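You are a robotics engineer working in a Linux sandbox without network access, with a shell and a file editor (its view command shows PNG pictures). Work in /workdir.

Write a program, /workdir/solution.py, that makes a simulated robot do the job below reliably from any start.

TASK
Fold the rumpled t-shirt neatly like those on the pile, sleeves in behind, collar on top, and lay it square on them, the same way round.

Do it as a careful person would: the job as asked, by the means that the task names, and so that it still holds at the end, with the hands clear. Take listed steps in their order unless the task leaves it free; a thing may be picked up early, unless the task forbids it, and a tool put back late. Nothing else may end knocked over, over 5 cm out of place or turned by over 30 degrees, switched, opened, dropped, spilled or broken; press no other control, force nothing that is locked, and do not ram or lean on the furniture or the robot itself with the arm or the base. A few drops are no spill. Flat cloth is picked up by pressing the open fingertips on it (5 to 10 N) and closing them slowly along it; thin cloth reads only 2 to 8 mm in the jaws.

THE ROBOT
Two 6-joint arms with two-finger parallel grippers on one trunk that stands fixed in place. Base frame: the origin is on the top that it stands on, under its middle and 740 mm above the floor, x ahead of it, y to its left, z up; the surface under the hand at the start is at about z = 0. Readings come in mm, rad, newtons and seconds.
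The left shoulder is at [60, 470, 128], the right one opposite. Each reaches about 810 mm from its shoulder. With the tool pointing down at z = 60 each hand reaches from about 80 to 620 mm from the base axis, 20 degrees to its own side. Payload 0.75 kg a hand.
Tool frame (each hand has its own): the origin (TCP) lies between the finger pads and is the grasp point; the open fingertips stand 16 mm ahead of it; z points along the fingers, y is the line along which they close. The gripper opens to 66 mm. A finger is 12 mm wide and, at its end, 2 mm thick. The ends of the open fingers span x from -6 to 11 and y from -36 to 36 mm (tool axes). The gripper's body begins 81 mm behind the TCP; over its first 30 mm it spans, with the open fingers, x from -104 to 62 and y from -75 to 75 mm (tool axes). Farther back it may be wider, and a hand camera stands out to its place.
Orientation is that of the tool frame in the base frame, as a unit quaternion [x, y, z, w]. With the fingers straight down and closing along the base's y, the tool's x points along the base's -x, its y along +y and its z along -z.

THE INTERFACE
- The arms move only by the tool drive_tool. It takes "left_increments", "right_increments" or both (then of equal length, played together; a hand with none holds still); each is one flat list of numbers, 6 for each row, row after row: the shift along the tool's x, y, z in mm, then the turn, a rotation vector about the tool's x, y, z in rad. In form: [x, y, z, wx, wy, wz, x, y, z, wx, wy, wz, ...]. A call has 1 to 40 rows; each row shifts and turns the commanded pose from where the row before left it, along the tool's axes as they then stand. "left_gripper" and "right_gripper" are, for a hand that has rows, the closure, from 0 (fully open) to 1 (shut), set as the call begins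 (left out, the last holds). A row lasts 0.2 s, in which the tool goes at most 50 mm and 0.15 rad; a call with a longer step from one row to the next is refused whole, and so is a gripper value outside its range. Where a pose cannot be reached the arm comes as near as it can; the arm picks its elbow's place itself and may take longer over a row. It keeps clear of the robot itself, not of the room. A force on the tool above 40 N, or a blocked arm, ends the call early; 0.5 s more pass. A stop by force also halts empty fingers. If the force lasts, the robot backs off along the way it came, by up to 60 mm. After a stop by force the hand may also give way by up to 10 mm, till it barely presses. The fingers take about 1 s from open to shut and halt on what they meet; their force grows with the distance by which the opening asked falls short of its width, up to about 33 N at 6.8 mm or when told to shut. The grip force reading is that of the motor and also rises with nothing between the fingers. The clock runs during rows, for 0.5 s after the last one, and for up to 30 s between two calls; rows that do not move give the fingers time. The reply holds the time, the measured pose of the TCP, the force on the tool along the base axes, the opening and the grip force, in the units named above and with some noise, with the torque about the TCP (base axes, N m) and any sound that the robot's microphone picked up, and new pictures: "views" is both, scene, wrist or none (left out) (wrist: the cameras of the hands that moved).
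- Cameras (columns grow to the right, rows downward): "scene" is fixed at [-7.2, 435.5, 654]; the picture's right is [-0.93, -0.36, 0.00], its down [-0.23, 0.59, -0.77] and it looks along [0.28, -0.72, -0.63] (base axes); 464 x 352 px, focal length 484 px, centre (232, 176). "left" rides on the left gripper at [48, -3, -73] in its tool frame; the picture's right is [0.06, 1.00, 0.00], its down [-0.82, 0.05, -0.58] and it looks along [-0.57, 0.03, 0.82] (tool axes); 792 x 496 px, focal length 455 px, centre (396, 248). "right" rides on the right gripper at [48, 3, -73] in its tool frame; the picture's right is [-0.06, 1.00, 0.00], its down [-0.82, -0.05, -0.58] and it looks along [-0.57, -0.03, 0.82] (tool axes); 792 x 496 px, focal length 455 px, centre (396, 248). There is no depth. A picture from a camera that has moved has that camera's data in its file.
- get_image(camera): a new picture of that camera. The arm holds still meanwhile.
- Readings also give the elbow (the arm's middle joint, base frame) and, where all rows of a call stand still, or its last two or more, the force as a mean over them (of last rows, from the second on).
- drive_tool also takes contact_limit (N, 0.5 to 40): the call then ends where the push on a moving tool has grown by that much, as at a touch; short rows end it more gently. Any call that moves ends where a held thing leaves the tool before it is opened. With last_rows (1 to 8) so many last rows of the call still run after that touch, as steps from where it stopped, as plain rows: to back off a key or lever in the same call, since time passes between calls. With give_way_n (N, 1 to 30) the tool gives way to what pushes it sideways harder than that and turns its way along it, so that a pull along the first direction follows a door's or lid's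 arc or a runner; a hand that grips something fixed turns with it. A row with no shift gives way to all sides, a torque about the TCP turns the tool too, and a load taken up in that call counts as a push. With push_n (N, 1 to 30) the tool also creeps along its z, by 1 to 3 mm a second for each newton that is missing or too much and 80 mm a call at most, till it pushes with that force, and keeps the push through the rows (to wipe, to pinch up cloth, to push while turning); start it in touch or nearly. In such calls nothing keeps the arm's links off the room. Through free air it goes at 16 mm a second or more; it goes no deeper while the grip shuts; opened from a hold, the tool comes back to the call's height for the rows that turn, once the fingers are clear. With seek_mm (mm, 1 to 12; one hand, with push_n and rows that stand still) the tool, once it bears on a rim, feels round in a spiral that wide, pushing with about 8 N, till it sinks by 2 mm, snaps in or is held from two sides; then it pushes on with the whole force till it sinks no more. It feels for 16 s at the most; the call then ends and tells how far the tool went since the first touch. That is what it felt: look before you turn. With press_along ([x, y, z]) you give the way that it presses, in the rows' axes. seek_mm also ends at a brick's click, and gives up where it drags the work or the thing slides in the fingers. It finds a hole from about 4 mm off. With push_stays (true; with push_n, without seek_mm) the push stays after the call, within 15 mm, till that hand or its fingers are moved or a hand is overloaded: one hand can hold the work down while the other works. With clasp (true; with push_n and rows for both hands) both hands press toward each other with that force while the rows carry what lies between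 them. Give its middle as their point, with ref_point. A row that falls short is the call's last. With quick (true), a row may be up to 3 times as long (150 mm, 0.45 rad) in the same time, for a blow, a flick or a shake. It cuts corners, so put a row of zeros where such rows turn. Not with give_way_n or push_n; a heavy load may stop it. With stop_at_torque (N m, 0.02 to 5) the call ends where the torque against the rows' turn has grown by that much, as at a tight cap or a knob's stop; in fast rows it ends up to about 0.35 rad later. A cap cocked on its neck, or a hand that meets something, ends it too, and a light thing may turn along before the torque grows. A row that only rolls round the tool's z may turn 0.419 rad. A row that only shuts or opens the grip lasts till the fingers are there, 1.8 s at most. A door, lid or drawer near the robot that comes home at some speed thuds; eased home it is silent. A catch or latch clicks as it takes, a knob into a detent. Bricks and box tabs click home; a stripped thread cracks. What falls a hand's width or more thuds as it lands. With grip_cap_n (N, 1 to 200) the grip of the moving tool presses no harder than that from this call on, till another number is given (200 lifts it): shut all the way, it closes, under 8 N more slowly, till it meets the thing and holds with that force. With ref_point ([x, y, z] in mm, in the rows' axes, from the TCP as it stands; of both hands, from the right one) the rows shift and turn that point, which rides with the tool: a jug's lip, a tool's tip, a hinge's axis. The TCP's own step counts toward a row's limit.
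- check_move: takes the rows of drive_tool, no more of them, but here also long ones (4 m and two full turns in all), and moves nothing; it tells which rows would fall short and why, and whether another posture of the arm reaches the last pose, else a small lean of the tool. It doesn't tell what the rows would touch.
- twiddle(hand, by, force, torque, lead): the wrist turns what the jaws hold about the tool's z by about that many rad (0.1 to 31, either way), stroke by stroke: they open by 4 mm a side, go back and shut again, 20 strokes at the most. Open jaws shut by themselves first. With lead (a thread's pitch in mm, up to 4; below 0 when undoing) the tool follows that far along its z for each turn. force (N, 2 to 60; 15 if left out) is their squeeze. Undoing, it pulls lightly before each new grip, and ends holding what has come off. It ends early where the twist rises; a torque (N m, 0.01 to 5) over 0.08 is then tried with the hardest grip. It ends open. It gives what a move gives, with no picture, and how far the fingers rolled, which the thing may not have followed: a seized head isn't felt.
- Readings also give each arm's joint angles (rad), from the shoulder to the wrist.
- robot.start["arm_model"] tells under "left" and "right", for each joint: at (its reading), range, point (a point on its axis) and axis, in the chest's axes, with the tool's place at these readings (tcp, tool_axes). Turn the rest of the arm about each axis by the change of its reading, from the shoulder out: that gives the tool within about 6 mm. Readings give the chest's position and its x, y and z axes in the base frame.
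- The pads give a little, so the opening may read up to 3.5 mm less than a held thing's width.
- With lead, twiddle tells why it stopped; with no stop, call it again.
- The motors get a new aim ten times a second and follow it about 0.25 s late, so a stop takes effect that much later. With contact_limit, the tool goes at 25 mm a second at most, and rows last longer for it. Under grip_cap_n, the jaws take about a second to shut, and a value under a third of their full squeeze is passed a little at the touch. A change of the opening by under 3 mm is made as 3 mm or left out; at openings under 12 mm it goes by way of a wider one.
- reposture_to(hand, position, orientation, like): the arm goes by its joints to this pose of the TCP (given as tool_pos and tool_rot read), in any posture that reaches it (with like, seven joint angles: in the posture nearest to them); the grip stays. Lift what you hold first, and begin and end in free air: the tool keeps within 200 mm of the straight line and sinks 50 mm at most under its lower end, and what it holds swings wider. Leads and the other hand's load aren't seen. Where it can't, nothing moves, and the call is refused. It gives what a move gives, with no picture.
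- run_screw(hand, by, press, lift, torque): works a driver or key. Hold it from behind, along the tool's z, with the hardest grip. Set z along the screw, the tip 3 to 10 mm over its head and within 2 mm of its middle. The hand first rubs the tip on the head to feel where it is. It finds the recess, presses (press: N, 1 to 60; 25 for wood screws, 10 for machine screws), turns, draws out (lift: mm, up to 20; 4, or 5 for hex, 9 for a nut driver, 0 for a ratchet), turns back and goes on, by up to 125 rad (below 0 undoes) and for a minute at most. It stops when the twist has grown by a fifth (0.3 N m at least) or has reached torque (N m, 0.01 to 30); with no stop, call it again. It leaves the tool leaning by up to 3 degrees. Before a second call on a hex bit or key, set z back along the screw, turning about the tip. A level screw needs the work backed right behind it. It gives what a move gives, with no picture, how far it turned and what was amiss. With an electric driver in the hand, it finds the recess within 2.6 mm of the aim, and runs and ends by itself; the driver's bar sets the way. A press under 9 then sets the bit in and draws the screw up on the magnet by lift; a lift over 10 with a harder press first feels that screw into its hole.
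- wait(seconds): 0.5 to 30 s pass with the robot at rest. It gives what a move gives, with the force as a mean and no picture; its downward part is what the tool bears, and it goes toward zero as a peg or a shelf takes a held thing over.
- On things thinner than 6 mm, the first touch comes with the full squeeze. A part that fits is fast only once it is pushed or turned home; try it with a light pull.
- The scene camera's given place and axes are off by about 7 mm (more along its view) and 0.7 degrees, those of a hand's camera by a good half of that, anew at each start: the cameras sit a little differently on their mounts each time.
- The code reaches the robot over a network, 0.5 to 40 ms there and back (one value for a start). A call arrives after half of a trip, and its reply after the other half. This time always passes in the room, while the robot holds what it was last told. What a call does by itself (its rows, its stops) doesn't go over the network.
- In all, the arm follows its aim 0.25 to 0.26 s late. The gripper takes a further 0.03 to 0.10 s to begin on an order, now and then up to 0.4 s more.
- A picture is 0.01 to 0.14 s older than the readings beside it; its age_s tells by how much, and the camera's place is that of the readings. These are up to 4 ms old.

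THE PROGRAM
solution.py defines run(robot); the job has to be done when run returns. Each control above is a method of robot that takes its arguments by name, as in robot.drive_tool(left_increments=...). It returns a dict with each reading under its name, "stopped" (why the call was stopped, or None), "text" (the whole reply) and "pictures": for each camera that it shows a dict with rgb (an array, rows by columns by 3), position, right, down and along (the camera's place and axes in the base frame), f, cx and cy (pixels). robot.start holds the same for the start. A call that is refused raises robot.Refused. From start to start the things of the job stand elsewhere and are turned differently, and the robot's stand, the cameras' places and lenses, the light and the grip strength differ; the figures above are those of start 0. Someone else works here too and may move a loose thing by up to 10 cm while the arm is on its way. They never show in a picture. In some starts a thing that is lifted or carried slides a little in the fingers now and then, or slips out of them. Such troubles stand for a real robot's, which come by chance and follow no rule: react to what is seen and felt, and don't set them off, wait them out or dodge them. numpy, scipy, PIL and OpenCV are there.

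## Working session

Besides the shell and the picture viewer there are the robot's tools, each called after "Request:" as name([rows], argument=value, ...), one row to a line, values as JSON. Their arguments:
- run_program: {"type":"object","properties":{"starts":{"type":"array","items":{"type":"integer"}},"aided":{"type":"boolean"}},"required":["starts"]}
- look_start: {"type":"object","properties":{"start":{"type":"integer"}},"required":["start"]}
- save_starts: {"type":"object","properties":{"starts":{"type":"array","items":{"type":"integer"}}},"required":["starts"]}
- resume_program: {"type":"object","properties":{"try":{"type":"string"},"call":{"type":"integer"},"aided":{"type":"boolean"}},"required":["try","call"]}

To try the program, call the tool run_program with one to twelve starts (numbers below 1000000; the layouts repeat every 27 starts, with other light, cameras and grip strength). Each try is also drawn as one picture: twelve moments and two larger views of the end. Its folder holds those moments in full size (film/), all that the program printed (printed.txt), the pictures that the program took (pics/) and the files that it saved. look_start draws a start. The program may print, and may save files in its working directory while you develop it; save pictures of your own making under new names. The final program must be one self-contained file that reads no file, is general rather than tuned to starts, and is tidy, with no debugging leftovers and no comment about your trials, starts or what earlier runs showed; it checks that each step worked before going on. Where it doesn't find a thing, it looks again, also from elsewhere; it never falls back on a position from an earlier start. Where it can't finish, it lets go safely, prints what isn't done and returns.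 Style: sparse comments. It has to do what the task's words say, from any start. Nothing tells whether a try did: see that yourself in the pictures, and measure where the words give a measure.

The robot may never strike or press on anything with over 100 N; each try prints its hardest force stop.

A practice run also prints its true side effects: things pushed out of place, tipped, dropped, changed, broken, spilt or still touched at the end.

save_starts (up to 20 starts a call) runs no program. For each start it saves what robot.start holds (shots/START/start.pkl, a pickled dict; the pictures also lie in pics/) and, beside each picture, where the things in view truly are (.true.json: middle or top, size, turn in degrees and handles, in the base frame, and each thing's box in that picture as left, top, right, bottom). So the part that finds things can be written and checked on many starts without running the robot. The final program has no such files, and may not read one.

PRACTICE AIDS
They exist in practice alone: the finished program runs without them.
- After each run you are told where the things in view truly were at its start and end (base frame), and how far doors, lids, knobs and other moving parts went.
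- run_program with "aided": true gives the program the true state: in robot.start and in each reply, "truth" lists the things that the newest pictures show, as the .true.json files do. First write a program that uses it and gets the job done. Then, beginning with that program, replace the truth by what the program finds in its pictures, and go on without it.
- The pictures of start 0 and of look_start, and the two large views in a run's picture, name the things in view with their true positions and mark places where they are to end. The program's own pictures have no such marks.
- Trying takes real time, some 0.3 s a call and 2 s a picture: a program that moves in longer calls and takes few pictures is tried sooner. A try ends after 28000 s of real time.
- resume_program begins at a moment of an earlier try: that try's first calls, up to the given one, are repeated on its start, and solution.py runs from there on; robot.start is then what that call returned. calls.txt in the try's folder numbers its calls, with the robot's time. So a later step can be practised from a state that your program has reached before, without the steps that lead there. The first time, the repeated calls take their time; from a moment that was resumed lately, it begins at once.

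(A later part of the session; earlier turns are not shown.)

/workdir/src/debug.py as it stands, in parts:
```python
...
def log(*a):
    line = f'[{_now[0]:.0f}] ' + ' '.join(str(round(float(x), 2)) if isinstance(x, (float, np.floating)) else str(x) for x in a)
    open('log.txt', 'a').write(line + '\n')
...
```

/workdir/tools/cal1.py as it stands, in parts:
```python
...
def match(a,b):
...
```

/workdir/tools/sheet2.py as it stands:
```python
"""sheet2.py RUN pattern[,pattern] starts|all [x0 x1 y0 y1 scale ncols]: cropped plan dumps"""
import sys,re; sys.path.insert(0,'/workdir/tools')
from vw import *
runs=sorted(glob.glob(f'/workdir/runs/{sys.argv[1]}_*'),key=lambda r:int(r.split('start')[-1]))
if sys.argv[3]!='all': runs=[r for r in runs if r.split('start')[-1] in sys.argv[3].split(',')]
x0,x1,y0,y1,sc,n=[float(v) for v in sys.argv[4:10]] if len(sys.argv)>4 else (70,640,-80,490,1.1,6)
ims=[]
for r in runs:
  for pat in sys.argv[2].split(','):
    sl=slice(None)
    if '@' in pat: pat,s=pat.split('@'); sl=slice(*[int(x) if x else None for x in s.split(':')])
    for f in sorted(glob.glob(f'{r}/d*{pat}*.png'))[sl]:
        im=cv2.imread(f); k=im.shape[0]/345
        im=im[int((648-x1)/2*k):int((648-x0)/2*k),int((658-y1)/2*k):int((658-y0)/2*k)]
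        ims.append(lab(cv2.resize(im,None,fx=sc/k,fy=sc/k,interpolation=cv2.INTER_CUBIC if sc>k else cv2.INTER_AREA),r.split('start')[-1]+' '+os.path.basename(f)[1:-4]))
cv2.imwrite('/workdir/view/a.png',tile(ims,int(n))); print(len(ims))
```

View /workdir/view/a.png

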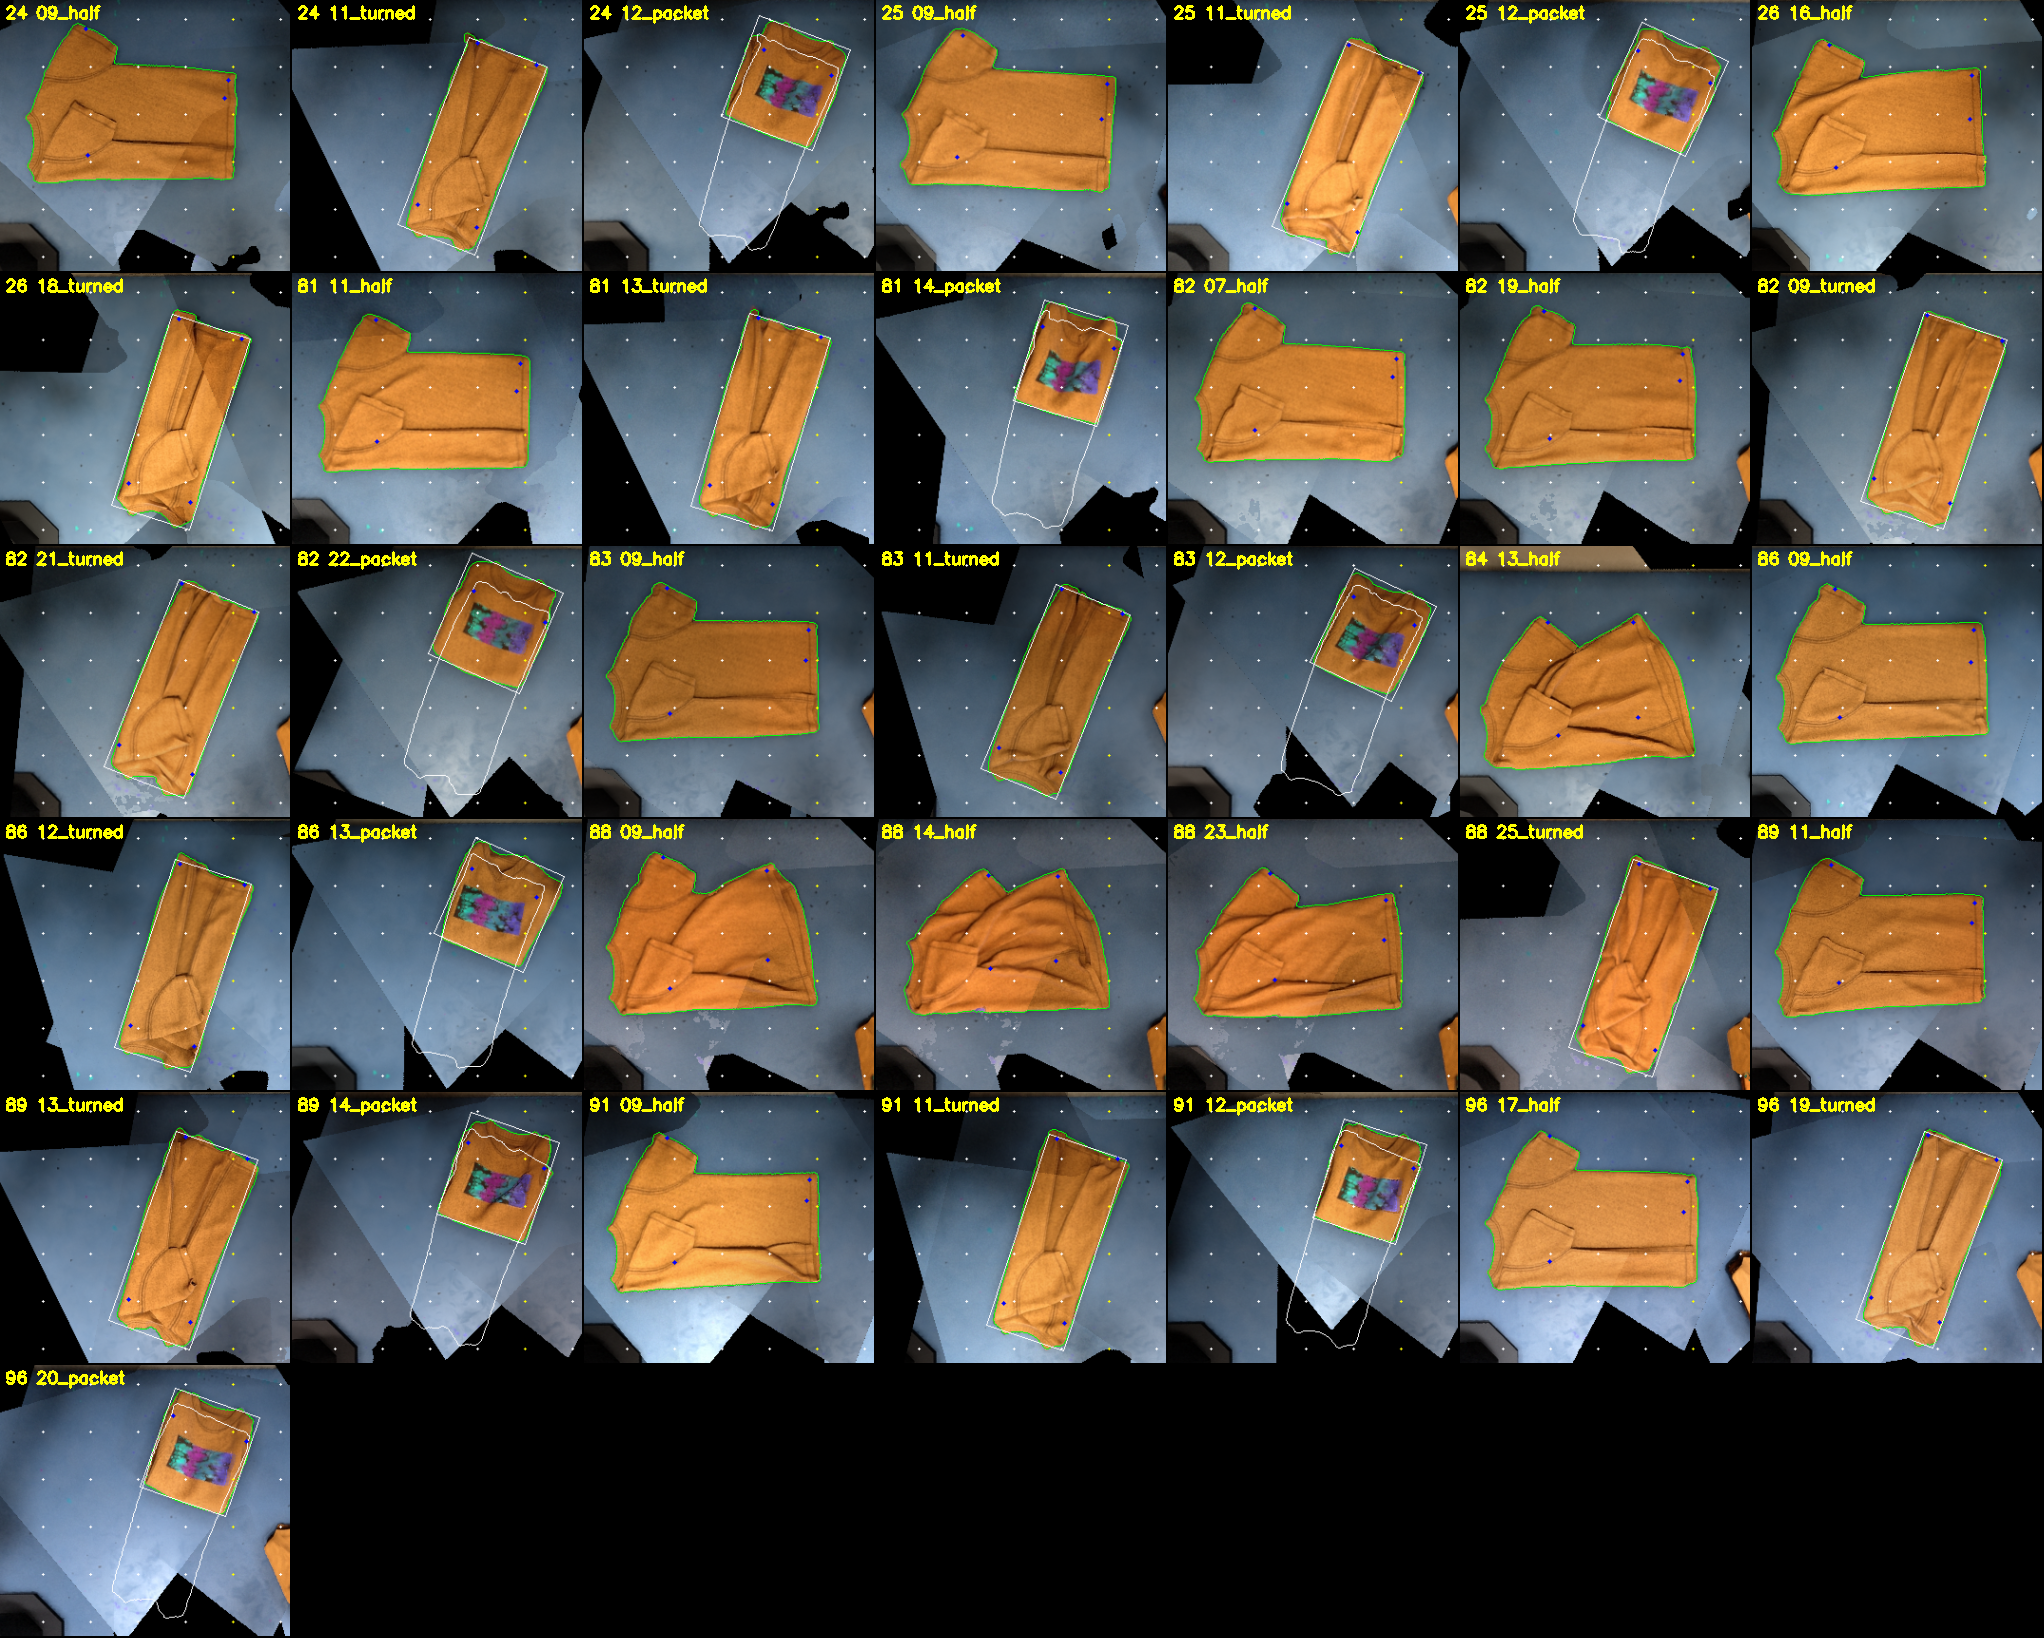

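```bash
cd /workdir && for s in 84 88 25 91; do echo == $s; grep -e '\] survey' runs/028_start$s/log.txt | cut -c1-60; grep -A12 '\] line' runs/028_start$s/log.txt | grep -v -e truth -e '^--' | sed -e 's/array//g; s/  */ /g' | cut -c1-130 | head -12; done; echo; for s in 26 82 88; do grep -B5 -A2 'passed its limit at \(4[5-9]\|5\)' runs/028_start$s/log.txt | grep -v truth | sed -e 's/array//g; s/  */ /g' | cut -c1-140; echo; done; grep -B7 'passed its limit' runs/028_start96/log.txt | cut -c1-150; ls runs/028_start88/film; head -c 1500 runs/028_start88/calls.txt
```

```text
== 84
[16] survey [486, 488] 586.0 {'centre': array([ 205.78413951
[165] line 382.02
[165] lay flat [94. 86.] 376 -0.0 -1 272
[169] #67 n15 L[365, 401, 84] w36.0 Fz-0.6 R[365, 31, 76] w35.6 Fz-3.1 
[170] #68 n2 L[364, 404, 33] w36.0 Fz4.1 R[366, 32, 18] w35.6 Fz11.6 
[172] #69 n5 L[364, 404, 20] w36.0 Fz4.8 R[366, 32, 18] w35.6 Fz8.3 
[173] #70 n2 L[365, 404, 18] w36.0 Fz16.6 R[366, 32, 18] w35.6 Fz0.8 
[174] #71 n3 L[365, 404, 18] w36.0 Fz6.8 R[367, 34, 18] w36.0 Fz10.1 
[174] touch [5. 6. 2.] [5. 9. 3.]
== 88
[16] survey [590, 560] 642.0 {'centre': array([ 122.78838678
[132] line 374.02
[132] lay flat [95. 88.] 376 0.01 -1 272
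[136] #47 n14 L[430, 386, 89] w35.5 Fz3.8 R[420, 6, 82] w36.0 Fz-2.5 
[137] #48 n2 L[429, 389, 29] w35.5 Fz4.0 R[421, 7, 26] w36.0 Fz3.0 
[138] #49 n5 L[431, 389, 18] w35.6 Fz17.8 R[422, 9, 18] w36.0 Fz7.2 
[139] #50 n2 L[431, 389, 18] w35.6 Fz8.5 R[423, 10, 18] w36.0 Fz8.6 
[139] touch [1. 0. 3.] [-2. -5. 3.]
[145] #51 n2 L[430, 389, 18] w5.0 Fz9.6 R[424, 11, 18] w2.2 Fz11.7 
[185] line 344.76
[185] lay flat [95. 88.] 376 0.16 -1 272
[189] #67 n13 L[464, 341, 91] w36.0 Fz3.9 R[401, -1, 78] w35.8 Fz-3.3 
[190] #68 n2 L[462, 344, 31] w36.0 Fz3.8 R[402, -1, 18] w35.8 Fz3.0 
== 25
[16] survey [477, 465] 646.0 {'centre': array([ 174.04086365
[116] line 376.25
[116] lay flat [94. 87.] 376 -0.03 -1 272
[120] #46 n14 L[414, 416, 90] w35.9 Fz2.7 R[424, 18, 90] w36.0 Fz-0.5 
[121] #47 n2 L[409, 416, 31] w35.9 Fz4.1 R[425, 18, 28] w36.0 Fz0.7 
[123] #48 n5 L[410, 416, 19] w36.0 Fz10.1 R[427, 21, 24] w36.1 Fz8.2 
[124] #49 n2 L[410, 416, 18] w36.0 Fz10.6 R[427, 21, 24] w36.1 Fz8.4 
[124] touch [-2. 7. 3.] [ 1. -6. 3.]
[126] #50 n2 L[410, 416, 18] w3.1 Fz11.0 R[426, 26, 24] w2.5 Fz12.9 
== 91
[16] survey [368, 413] 636.0 {'centre': array([ 266.41256032
[117] line 372.5
[117] lay flat [94. 87.] 376 -0.05 -1 272
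[121] #48 n14 L[414, 394, 83] w36.0 Fz0.1 R[427, 17, 84] w36.0 Fz-2.3 
[122] #49 n2 L[415, 395, 34] w36.0 Fz4.1 R[427, 18, 24] w36.0 Fz0.5 
[123] #50 n5 L[416, 396, 21] w36.0 Fz5.2 R[430, 20, 20] w36.0 Fz9.0 
[124] #51 n2 L[416, 396, 19] w36.0 Fz10.5 R[430, 21, 20] w36.0 Fz8.7 
[125] #52 n3 L[416, 396, 19] w36.0 Fz9.9 R[430, 21, 20] w36.0 Fz9.4 
[125] touch [-0. 1. -1.] [-1. -1. 4.]

[305] #128 n5 L[200, 218, 23] w42.0 Fz5.8 R[159, 90, 21] w43.1 Fz13.5 
[306] #129 n2 L[200, 218, 22] w42.9 Fz34.7 R[159, 90, 21] w43.1 Fz14.0 
[306] touch [-1. -2. -2.] [-4. 3. 0.]
[306] !!#130 n2 L[200, 217, 22] w38.9 Fz2.1 R[159, 92, 20] w3.3 Fz3.5 stopped in row 1 (left hand): the force on the tool passed its limit a
[306] shut (([-1., -3., -2.]), 38.9) (([-4., 4., -2.]), 3.3)

[168] #67 n5 L[213, 234, 21] w42.0 Fz4.9 R[157, 68, 26] w42.5 Fz12.0 
[169] #68 n2 L[212, 234, 20] w42.5 Fz34.0 R[157, 68, 26] w42.7 Fz13.7 
[169] touch [ 2. -2. -2.] [-1. -3. -0.]
[170] !!#69 n4 L[212, 235, 19] w33.2 Fz1.4 R[157, 68, 24] w3.5 Fz2.8 stopped in row 2 (left hand): the force on the tool passed its limit at
[170] shut (([ 1., -1., -3.]), 33.2) (([-2., -3., -2.]), 3.5)

[374] #138 n5 L[202, 234, 23] w41.9 Fz4.8 R[158, 75, 20] w42.8 Fz13.3 
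[375] #139 n2 L[202, 233, 22] w42.7 Fz37.5 R[158, 75, 20] w42.8 Fz12.8 
[375] touch [-7. 2. -1.] [ 1. -1. -0.]
[376] !!#140 n4 L[200, 232, 21] w36.4 Fz2.9 R[157, 77, 19] w2.2 Fz1.5 stopped in row 2 (left hand): the force on the tool passed its limit a
[376] shut (([-9., 1., -1.]), 36.4) (([ 0., 0., -2.]), 2.2)

[117]     truth [[205, 30, 1], [487, 14, 14], [563, 346, 3], [296, 326, 12]] neck [325.0, 427.0, 2.0] open 0.85 top 23.0 {'corners': [[226.0, 405.0, 9
[118]   #49 n2 L[416, 399, 18] w36.0 Fz10.4 R[421, 21, 21] w36.0 Fz8.9  
[118]     truth [[205, 30, 1], [487, 14, 14], [563, 346, 3], [296, 326, 12]] neck [325.0, 427.0, 2.0] open 0.85 top 23.0 {'corners': [[226.0, 405.0, 1
[118] touch [ 2. -2.  3.] [-1. -2.  2.]
[124]   #50 n2 L[416, 399, 18] w7.2 Fz9.3 R[422, 22, 21] w3.0 Fz9.3  
[124]     truth [[205, 27, 2], [472, 11, 12], [556, 356, 6], [303, 325, 10]] neck [337.0, 428.0, 2.0] open 0.82 top 26.0 {'corners': [[229.0, 399.0, 1
[124] shut (array([ 3., -3.,  3.]), 7.2) (array([ 0., -0.,  2.]), 3.0)
[129] !!#51 n29 L[493, 383, 230] w2.9 Fz-5.6 R[484, 6, 216] w2.9 Fz4.1 stopped in row 22 (left hand): the force on the tool passed its limit at 40 N (
00_0s.png
01_33s.png
02_55s.png
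03_77s.png
04_97s.png
05_124s.png
06_151s.png
07_189s.png
08_232s.png
09_287s.png
10_347s.png
11_421s.png
1 0.8 s reposture_to
2 1.5 s reposture_to
3 4.6 s drive_tool
4 6.5 s drive_tool
5 7.9 s drive_tool
6 9.5 s drive_tool
7 10.9 s drive_tool
8 14.7 s drive_tool
9 16.3 s drive_tool
10 22.6 s drive_tool
11 23.5 s drive_tool
12 24.7 s drive_tool
13 26.2 s drive_tool
14 27.1 s drive_tool
15 32.9 s drive_tool
16 41.2 s drive_tool
17 43.0 s drive_tool
18 46.2 s drive_tool
19 47.1 s drive_tool
20 48.7 s drive_tool
21 49.6 s drive_tool
22 55.3 s drive_tool
23 60.4 s drive_tool
24 65.9 s drive_tool
25 67.1 s drive_tool
26 71.1 s drive_tool
27 76.5 s drive_tool
28 77.5 s drive_tool
29 79.0 s drive_tool
30 80.0 s drive_tool
31 81.7 s drive_tool
32 89.2 s drive_tool
33 91.2 s drive_tool
34 92.4 s drive_tool
35 97.0 s drive_tool
36 101.2 s drive_tool
37 102.2 s drive_tool
38 103.7 s drive_tool
39 104.7 s drive_tool
40 105.8 s drive_tool
41 111.5 s drive_tool
42 118.1 s drive_tool
43 124.5 s drive_tool
44 125.6 s drive_tool
45 129.6 s drive_tool
46 131.9 s drive_tool
47 135.7 s drive_tool
48 136.7 s drive_tool
49 138.2 s drive_tool
50 139.2 s drive_tool
51 144.9 s drive_tool
52 150.9 s drive_tool
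53 152.9 s drive_tool
54 154.2 s drive_tool
55 158.2 s drive_tool
56 159.7 s drive_tool
57 163.7 s drive_tool
58 164.6 s drive_tool
59 166.1 s drive_tool
60 167.1 s drive_tool
61 168.8 s drive_tool
62 175.6 s drive_tool
63 177.5 s drive_tool
64 178.7 s drive_tool
65 182.7 s drive_tool
66 184.9 s drive_tool
67 188.7 s drive_tool
68 189.7 s drive_tool
69 191.2 s drive_tool
70 192.1 s drive_tool
71 197
```

```bash
cd /workdir && cat > /tmp/w.py <<'E'
import re,glob,sys
for run in sys.argv[1:]:
  for d in sorted(glob.glob(f'/workdir/runs/{run}_start*'),key=lambda r:int(r.split('start')[-1])):
    L=[l for l in open(d+'/log.txt') if 'truth' not in l]
    for i,l in enumerate(L):
        if '] line' in l:
            out=[]; fl=''
            for m in L[i:]:
                if 'flap right' in m: fl=m.split('flap right')[1].split()[0]; break
                if 'TROUBLE' in m: break
                k=re.search(r'#\d+ n(\d+) L\[.*?\] w(\S+) Fz(\S+) R\[(.*?)\] w(\S+) Fz(\S+)',m)
                if k: out.append(k.groups())
            j=next((j for j,o in enumerate(out) if float(o[4])<15),None)
            if j: print(run,d.split('start')[-1],'flap',fl,'| push',[o[5] for o in out[1:j+1]],'z',[o[3].split(', ')[2] for o in out[1:j+1]],'| R w',out[j][4],out[j+1][4],'| L w',out[j][1],out[j+1][1])
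E
python3 /tmp/w.py 028 023
```

```text
028 24 flap 34.72 | push ['2.5', '7.5', '8.7', '9.9'] z ['21', '17', '17', '17'] | R w 3.1 2.7 | L w 3.9 3.5
028 25 flap 53.21 | push ['0.7', '8.2', '8.4', '12.9'] z ['28', '24', '24', '24'] | R w 2.5 2.7 | L w 3.1 2.9
028 26 flap 61.32 | push ['4.0', '7.0', '7.9', '9.4'] z ['23', '20', '20', '20'] | R w 6.2 6.6 | L w 3.3 3.1
028 81 flap 45.02 | push ['0.5', '9.1', '9.5', '9.8', '11.7'] z ['26', '23', '23', '23', '23'] | R w 5.5 2.7 | L w 5.2 3.0
028 82 flap 35.36 | push ['3.9', '8.3', '7.3', '11.4'] z ['24', '23', '23', '23'] | R w 3.3 2.9 | L w 4.4 4.0
028 82 flap 43.39 | push ['3.8', '5.5', '8.8', '9.2'] z ['35', '21', '20', '20'] | R w 3.3 3.3 | L w 3.3 3.1
028 83 flap 47.8 | push ['2.0', '10.4', '9.2', '6.4'] z ['24', '21', '21', '21'] | R w 3.7 3.4 | L w 3.6 3.2
028 84 flap 116.74 | push ['11.6', '8.3', '0.8', '10.1', '8.3'] z ['18', '18', '18', '18', '18'] | R w 3.3 2.0 | L w 6.3 3.0
028 86 flap 49.49 | push ['3.1', '11.0', '12.0', '8.0'] z ['33', '20', '20', '20'] | R w 6.0 3.0 | L w 5.8 3.0
028 88 flap 109.69 | push ['3.0', '7.2', '8.6', '11.7'] z ['26', '18', '18', '18'] | R w 2.2 2.2 | L w 5.0 3.1
028 88 flap 104.64 | push ['3.0', '10.8', '10.8', '12.4'] z ['18', '18', '17', '18'] | R w 5.2 2.2 | L w 3.2 3.1
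028 88 flap 57.35 | push ['1.0', '6.1', '8.1', '8.8'] z ['27', '18', '18', '18'] | R w 7.2 3.4 | L w 7.2 3.1
028 89 flap 36.38 | push ['0.7', '8.7', '9.7', '11.7'] z ['20', '16', '16', '16'] | R w 3.2 2.8 | L w 3.1 3.1
028 91 flap 37.51 | push ['0.5', '9.0', '8.7', '9.4', '11.7'] z ['24', '20', '20', '20', '20'] | R w 3.2 2.9 | L w 5.0 2.9
028 96 flap  | push ['0.8', '8.4', '8.9', '9.3'] z ['24', '21', '21', '21'] | R w 3.0 2.9 | L w 7.2 2.9
028 96 flap 47.76 | push ['3.5', '10.4', '12.7', '8.4'] z ['27', '21', '20', '20'] | R w 3.9 3.7 | L w 5.9 3.1
023 12 flap 52.63 | push ['-0.5', '8.8', '9.3', '9.3'] z ['24', '18', '18', '18'] | R w 5.9 5.6 | L w 4.2 3.8
023 13 flap 57.83 | push ['-1.3', '14.9', '10.8', '9.2'] z ['29', '22', '22', '22'] | R w 3.2 2.8 | L w 5.2 2.0
023 14 flap 53.67 | push ['1.2', '9.8', '11.1', '9.4'] z ['24', '20', '20', '20'] | R w 2.4 2.0 | L w 5.6 3.2
023 16 flap 49.5 | push ['-0.4', '9.1', '10.0', '7.1'] z ['20', '18', '18', '18'] | R w 3.5 3.5 | L w 3.8 3.8
023 17 flap 54.78 | push ['-1.1', '4.3', '6.5', '10.1'] z ['24', '15', '15', '15'] | R w 2.5 2.4 | L w 4.1 3.8
023 19 flap 64.05 | push ['3.4', '7.1', '9.2', '8.9'] z ['28', '20', '20', '20'] | R w 5.0 3.1 | L w 6.0 2.9
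023 20 flap 54.76 | push ['0.4', '8.6', '10.7', '10.1'] z ['27', '18', '18', '18'] | R w 2.9 2.3 | L w 4.6 4.0
023 21 flap 60.81 | push ['-0.1', '8.0', '10.9', '10.5'] z ['23', '17', '17', '17'] | R w 2.2 2.0 | L w 3.7 3.5
023 23 flap 38.12 | push ['1.8', '5.6', '13.8', '9.3'] z ['33', '22', '21', '21'] | R w 4.3 2.3 | L w 3.5 3.1
```

```bash
cd /workdir && python3 tools/sheet2.py 028 line,half 84,88,26,81,91 70 640 -120 490 1.1 6
```

```text
14
```

View /workdir/view/a.png

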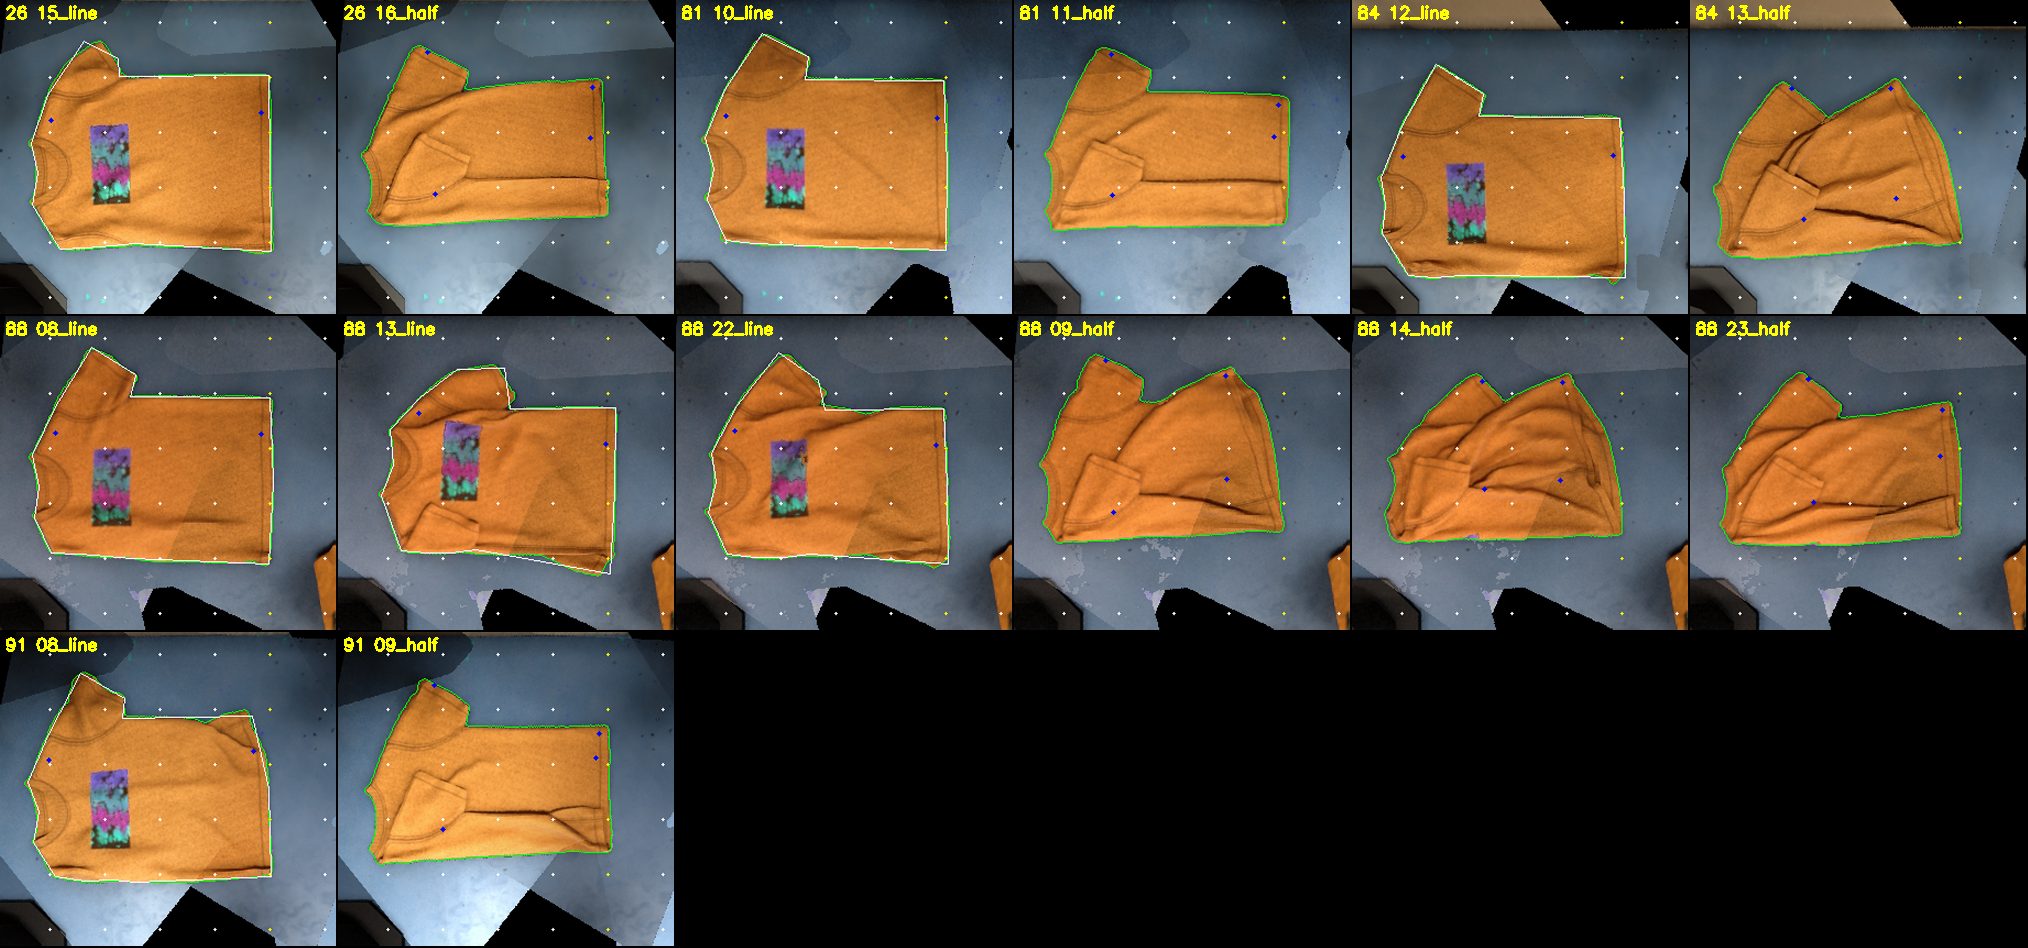

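```bash
cd /workdir && cat > /tmp/w2.py <<'E'
import re,glob,sys
for d in sorted(glob.glob(f'/workdir/runs/{sys.argv[1]}_start*'),key=lambda r:int(r.split('start')[-1])):
    L=[re.sub(r'\s+',' ',l.replace('array','').replace('(','').replace(')','').replace('.,',',').replace('. ',' ').replace('.]',']')) for l in open(d+'/log.txt') if 'truth' not in l]
    for i,l in enumerate(L):
        m=re.match(r'\[\d+\] strip \S+ \S+ (\S+)',l)
        if m and float(m[1])<2.2:
            out=[]
            for x in L[i+1:]:
                if '] strip' in x or 'TROUBLE' in x: break
                if '] touch' in x: out.append('T'+x.split('touch')[1].split(']')[0]+']')
                if '] shut' in x: out.append('S'+x.split('shut')[1].split('] ')[0][:24])
            print(d.split('start')[-1],*out)
E
python3 /tmp/w2.py 028; for s in 24 25 81 82 83 86 89 91 96; do echo == $s $(grep VARY runs/028_start$s/log.txt | cut -d' ' -f3-); grep -e '\] as held' -e '\] at ' -e '\] packet' -e '\] print' -e '\] along' -e 'hangs over the pile.s edge \[' runs/028_start$s/log.txt | tail -10 | sed -e 's/\. / /g; s/\.\]/]/g; s/  */ /g; s/\(\.[0-9][0-9]\)[0-9]*/\1/g; s/^\[[0-9]*\] //' | tr '\n' ';' | cut -c1-640; echo; done; python3 tools/sheet2.py 028 strip all 170 500 -40 480 1.3 5
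```

```text
24 T [-0 0 2] S [-0, -1, 2], 2.3 [-3, -
25 T [-3 2 4] S [-4, 0, 4], 6.0 [-4, -3
26 T [ 3 -3 1] S [ 3, -5, 1], 2.0 [-4, 5
81 T [-5 -1 -0] S [-6, -3, -1], 3.3 [-2, 
82 T [2 0 1] S [ 2, -1, 1], 2.0 [-4, 3
82 T [6 1 1] S [6, 1, 1], 2.9 [ 0, -1,
83 T [-7 -3 1] S [-7, -5, -1], 0.0 [-1,  T [ -6 -12 1] S [ -7, -15, 1], 0.0  T [ -7 -20 1] S [ -8, -23, 1], 4.4 
86 T [ 0 -1 4] S [ 1, -1, 1], 0.0 [-1, 2 T [ 3 -8 4] S [ 3, -12, 4], 3.9 
88 T [-4 1 3] S [-4, -0, 3], 2.5 [0, 1,
89 T [-3 -1 3] S [-2, -3, 3], 2.8 [3, 1,
91 T [-1 -1 1] S [-1, -3, -0], 0.0 [-1,  T [ 2 -11 0] S [ 1, -14, 1], 6.8 
96 T [-1 3 3] S [0, 1, 3], 2.0 [-5, -0,
== 24 draw 0 pull 0
as held -3.61 -0.12;at [-0 -1 -5] [ -4 -2 -11];packet 226.03 204.61 -0.36 [196, 197, 200, 201, 202, 204, 208, 208, 208, 208, 208, 207, 205, 204];along 49.66 outer 101.89 -99.57 lower 79.37 -95.63;as held -9.28 0.62;at [ -4 -5 -32] [ -4 -7 -34];at [ 4 -2 -16] [ 2 -5 -13];at [ 0 -3 -20] [-1 -5 -6];print [ -8.44 -26.55] [-21.82 -18.11] 0.02 0.11 79.0 31.0;check the shirt hangs over the pile's edge [13.06 9.29 1.76 34.22] 24 FAILS;

== 25 draw 14 pull 0
as held -13.04 9.48;at [-3 6 -1] [-7 -1 -5];packet 220.53 199.3 -0.42 [184, 188, 192, 196, 200, 203, 203, 204, 201, 200, 200, 199, 194, 186];along 51.52 outer 93.65 -94.32 lower 87.23 -89.07;as held -11.3 17.77;at [ -3 2 -36] [ -9 -0 -33];at [ 3 -2 -22] [-1 -1 -9];at [ -0 1 -17] [-5 -2 -6];print [-4.87 9.81] [-19.94 -11.30] -0.06 0.15 76.0 34.0;check the shirt hangs over the pile's edge [11.06 37.47 3.93 57.32] 24 FAILS;

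== 81 draw 0 pull 0
as held -9.09 7.72;at [-14 -6 -1] [ -9 6 -14];packet 221.86 183.68 -0.3 [186, 184, 184, 184, 184, 184, 183, 182, 182, 181, 184, 186, 184, 183];along 55.93 outer 90.86 -89.02 lower 89.17 -91.67;as held -17.47 14.77;at [-14 -3 -25] [ -7 7 -37];at [-13 9 -7] [ 2 7 -7];at [-18 3 1] [-2 9 -4];print [-18.52 -13.25] [-27.31 -7.97] 0.3 0.24 73.0 28.0;

== 82 draw 14 pull 4
as held -4.21 10.13;at [ 3 10 -21] [-1 -0 -6];packet 231.62 209.56 -0.41 [208, 209, 209, 210, 210, 211, 213, 216, 216, 214, 209, 200, 199, 195];along 44.73 outer 97.33 -99.08 lower 73.09 -98.19;as held -6.85 19.23;at [ 2 5 -36] [ 2 1 -35];at [ 12 5 -17] [ 6 5 -8];at [ 7 7 -21] [ 3 4 -6];print [ -0.98 -10.58] [-12.44 -15.48] 0.11 0.09 67.0 34.0;check the shirt hangs over the pile's edge [20.26 36.26 -0.15 17.3 ] 24 FAILS;

== 83 draw 0 pull 4
as held -7.13 3.74;at [-17 -4 -1] [-6 5 -8];packet 220.11 189.03 -0.44 [181, 184, 184, 185, 186, 187, 189, 189, 191, 192, 193, 193, 195, 193];along 55.05 outer 96.08 -93.88 lower 81.68 -81.07;as held -10.35 8.41;at [-21 -8 -32] [ -4 5 -31];at [-12 0 -10] [-1 12 -4];at [-18 -4 -4] [-6 8 -1];print [-11.98 -5.96] [-22.06 -5.78] 0.14 0.2 79.0 34.0;check the shirt hangs over the pile's edge [10.05 1.04 2.32 15.12] 24 ;

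== 86 draw 0 pull 0
as held -4.15 6.05;at [-2 -4 -4] [-4 2 -8];packet 220.13 203.16 -0.41 [185, 187, 189, 193, 196, 198, 201, 206, 208, 212, 213, 216, 216, 216];along 46.04 outer 105.35 -106.67 lower 94.29 -76.75;as held -12.82 6.05;at [ -2 -5 -30] [ -4 -1 -33];at [ 0 0 -11] [ 1 -0 -7];at [-5 -2 -5] [-0 1 -4];print [-12.41 3.18] [-22.70 7.01] 0.18 0.17 76.0 31.0;check the shirt hangs over the pile's edge [14.47 20.62 3.18 17.12] 24 ;

== 89 draw 0 pull 0
as held -5.42 6.13;at [-10 -2 -1] [ -5 0 -14];packet 227.04 197.11 -0.33 [196, 195, 196, 197, 197, 194, 196, 201, 202, 201, 200, 205, 205, 187];along 50.68 outer 98.87 -101.65 lower 93.84 -95.26;as held -11.97 10.92;at [ -4 -1 -31] [ 1 2 -34];at [ -4 1 -11] [ 0 5 -8];at [ -8 -2 -10] [-2 4 -5];print [-15.14 -19.46] [-18.64 -10.66 ] 0.2 0.17 73.0 34.0;check the shirt hangs over the pile's edge [14.4 21.27 10.78 29.2 ] 24 FAILS;

== 91 draw 0 pull 4
as held -2.99 0.22;at [-12 -8 -5] [ -5 3 -10];packet 219.39 182.58 -0.3 [179, 180, 180, 181, 180, 182, 182, 183, 186, 187, 187, 184, 187, 185];along 53.72 outer 91.24 -91.41 lower 89.94 -91.52;as held -20.18 3.52;at [-12 -11 -25] [ -1 -0 -35];at [-12 2 -15] [ 2 2 -8];at [-18 -4 -17] [ 0 1 -5];print [-15.48 -18.49] [-22.71 -12.29] 0.2 0.17 76.0 31.0;check the shirt hangs over the pile's edge [17.6 11.94 6.24 14.63] 24 ;

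== 96 draw 14 pull 4
as held -6.93 8.02;at [-3 2 -1] [-6 -1 -5];packet 219.75 189.54 -0.34 [182, 183, 185, 187, 189, 189, 190, 190, 190, 190, 191, 191, 192, 189];along 53.54 outer 94.28 -92.19 lower 83.37 -88.16;as held -7.81 11.1;at [ -3 0 -32] [ -4 -2 -33];at [ 1 5 -12] [ 1 -0 -6];at [-3 4 -7] [-3 -2 -4];print [-16.59 -24.64] [-21.42 -11.68] -0.29 0.08 76.0 28.0;

13
```

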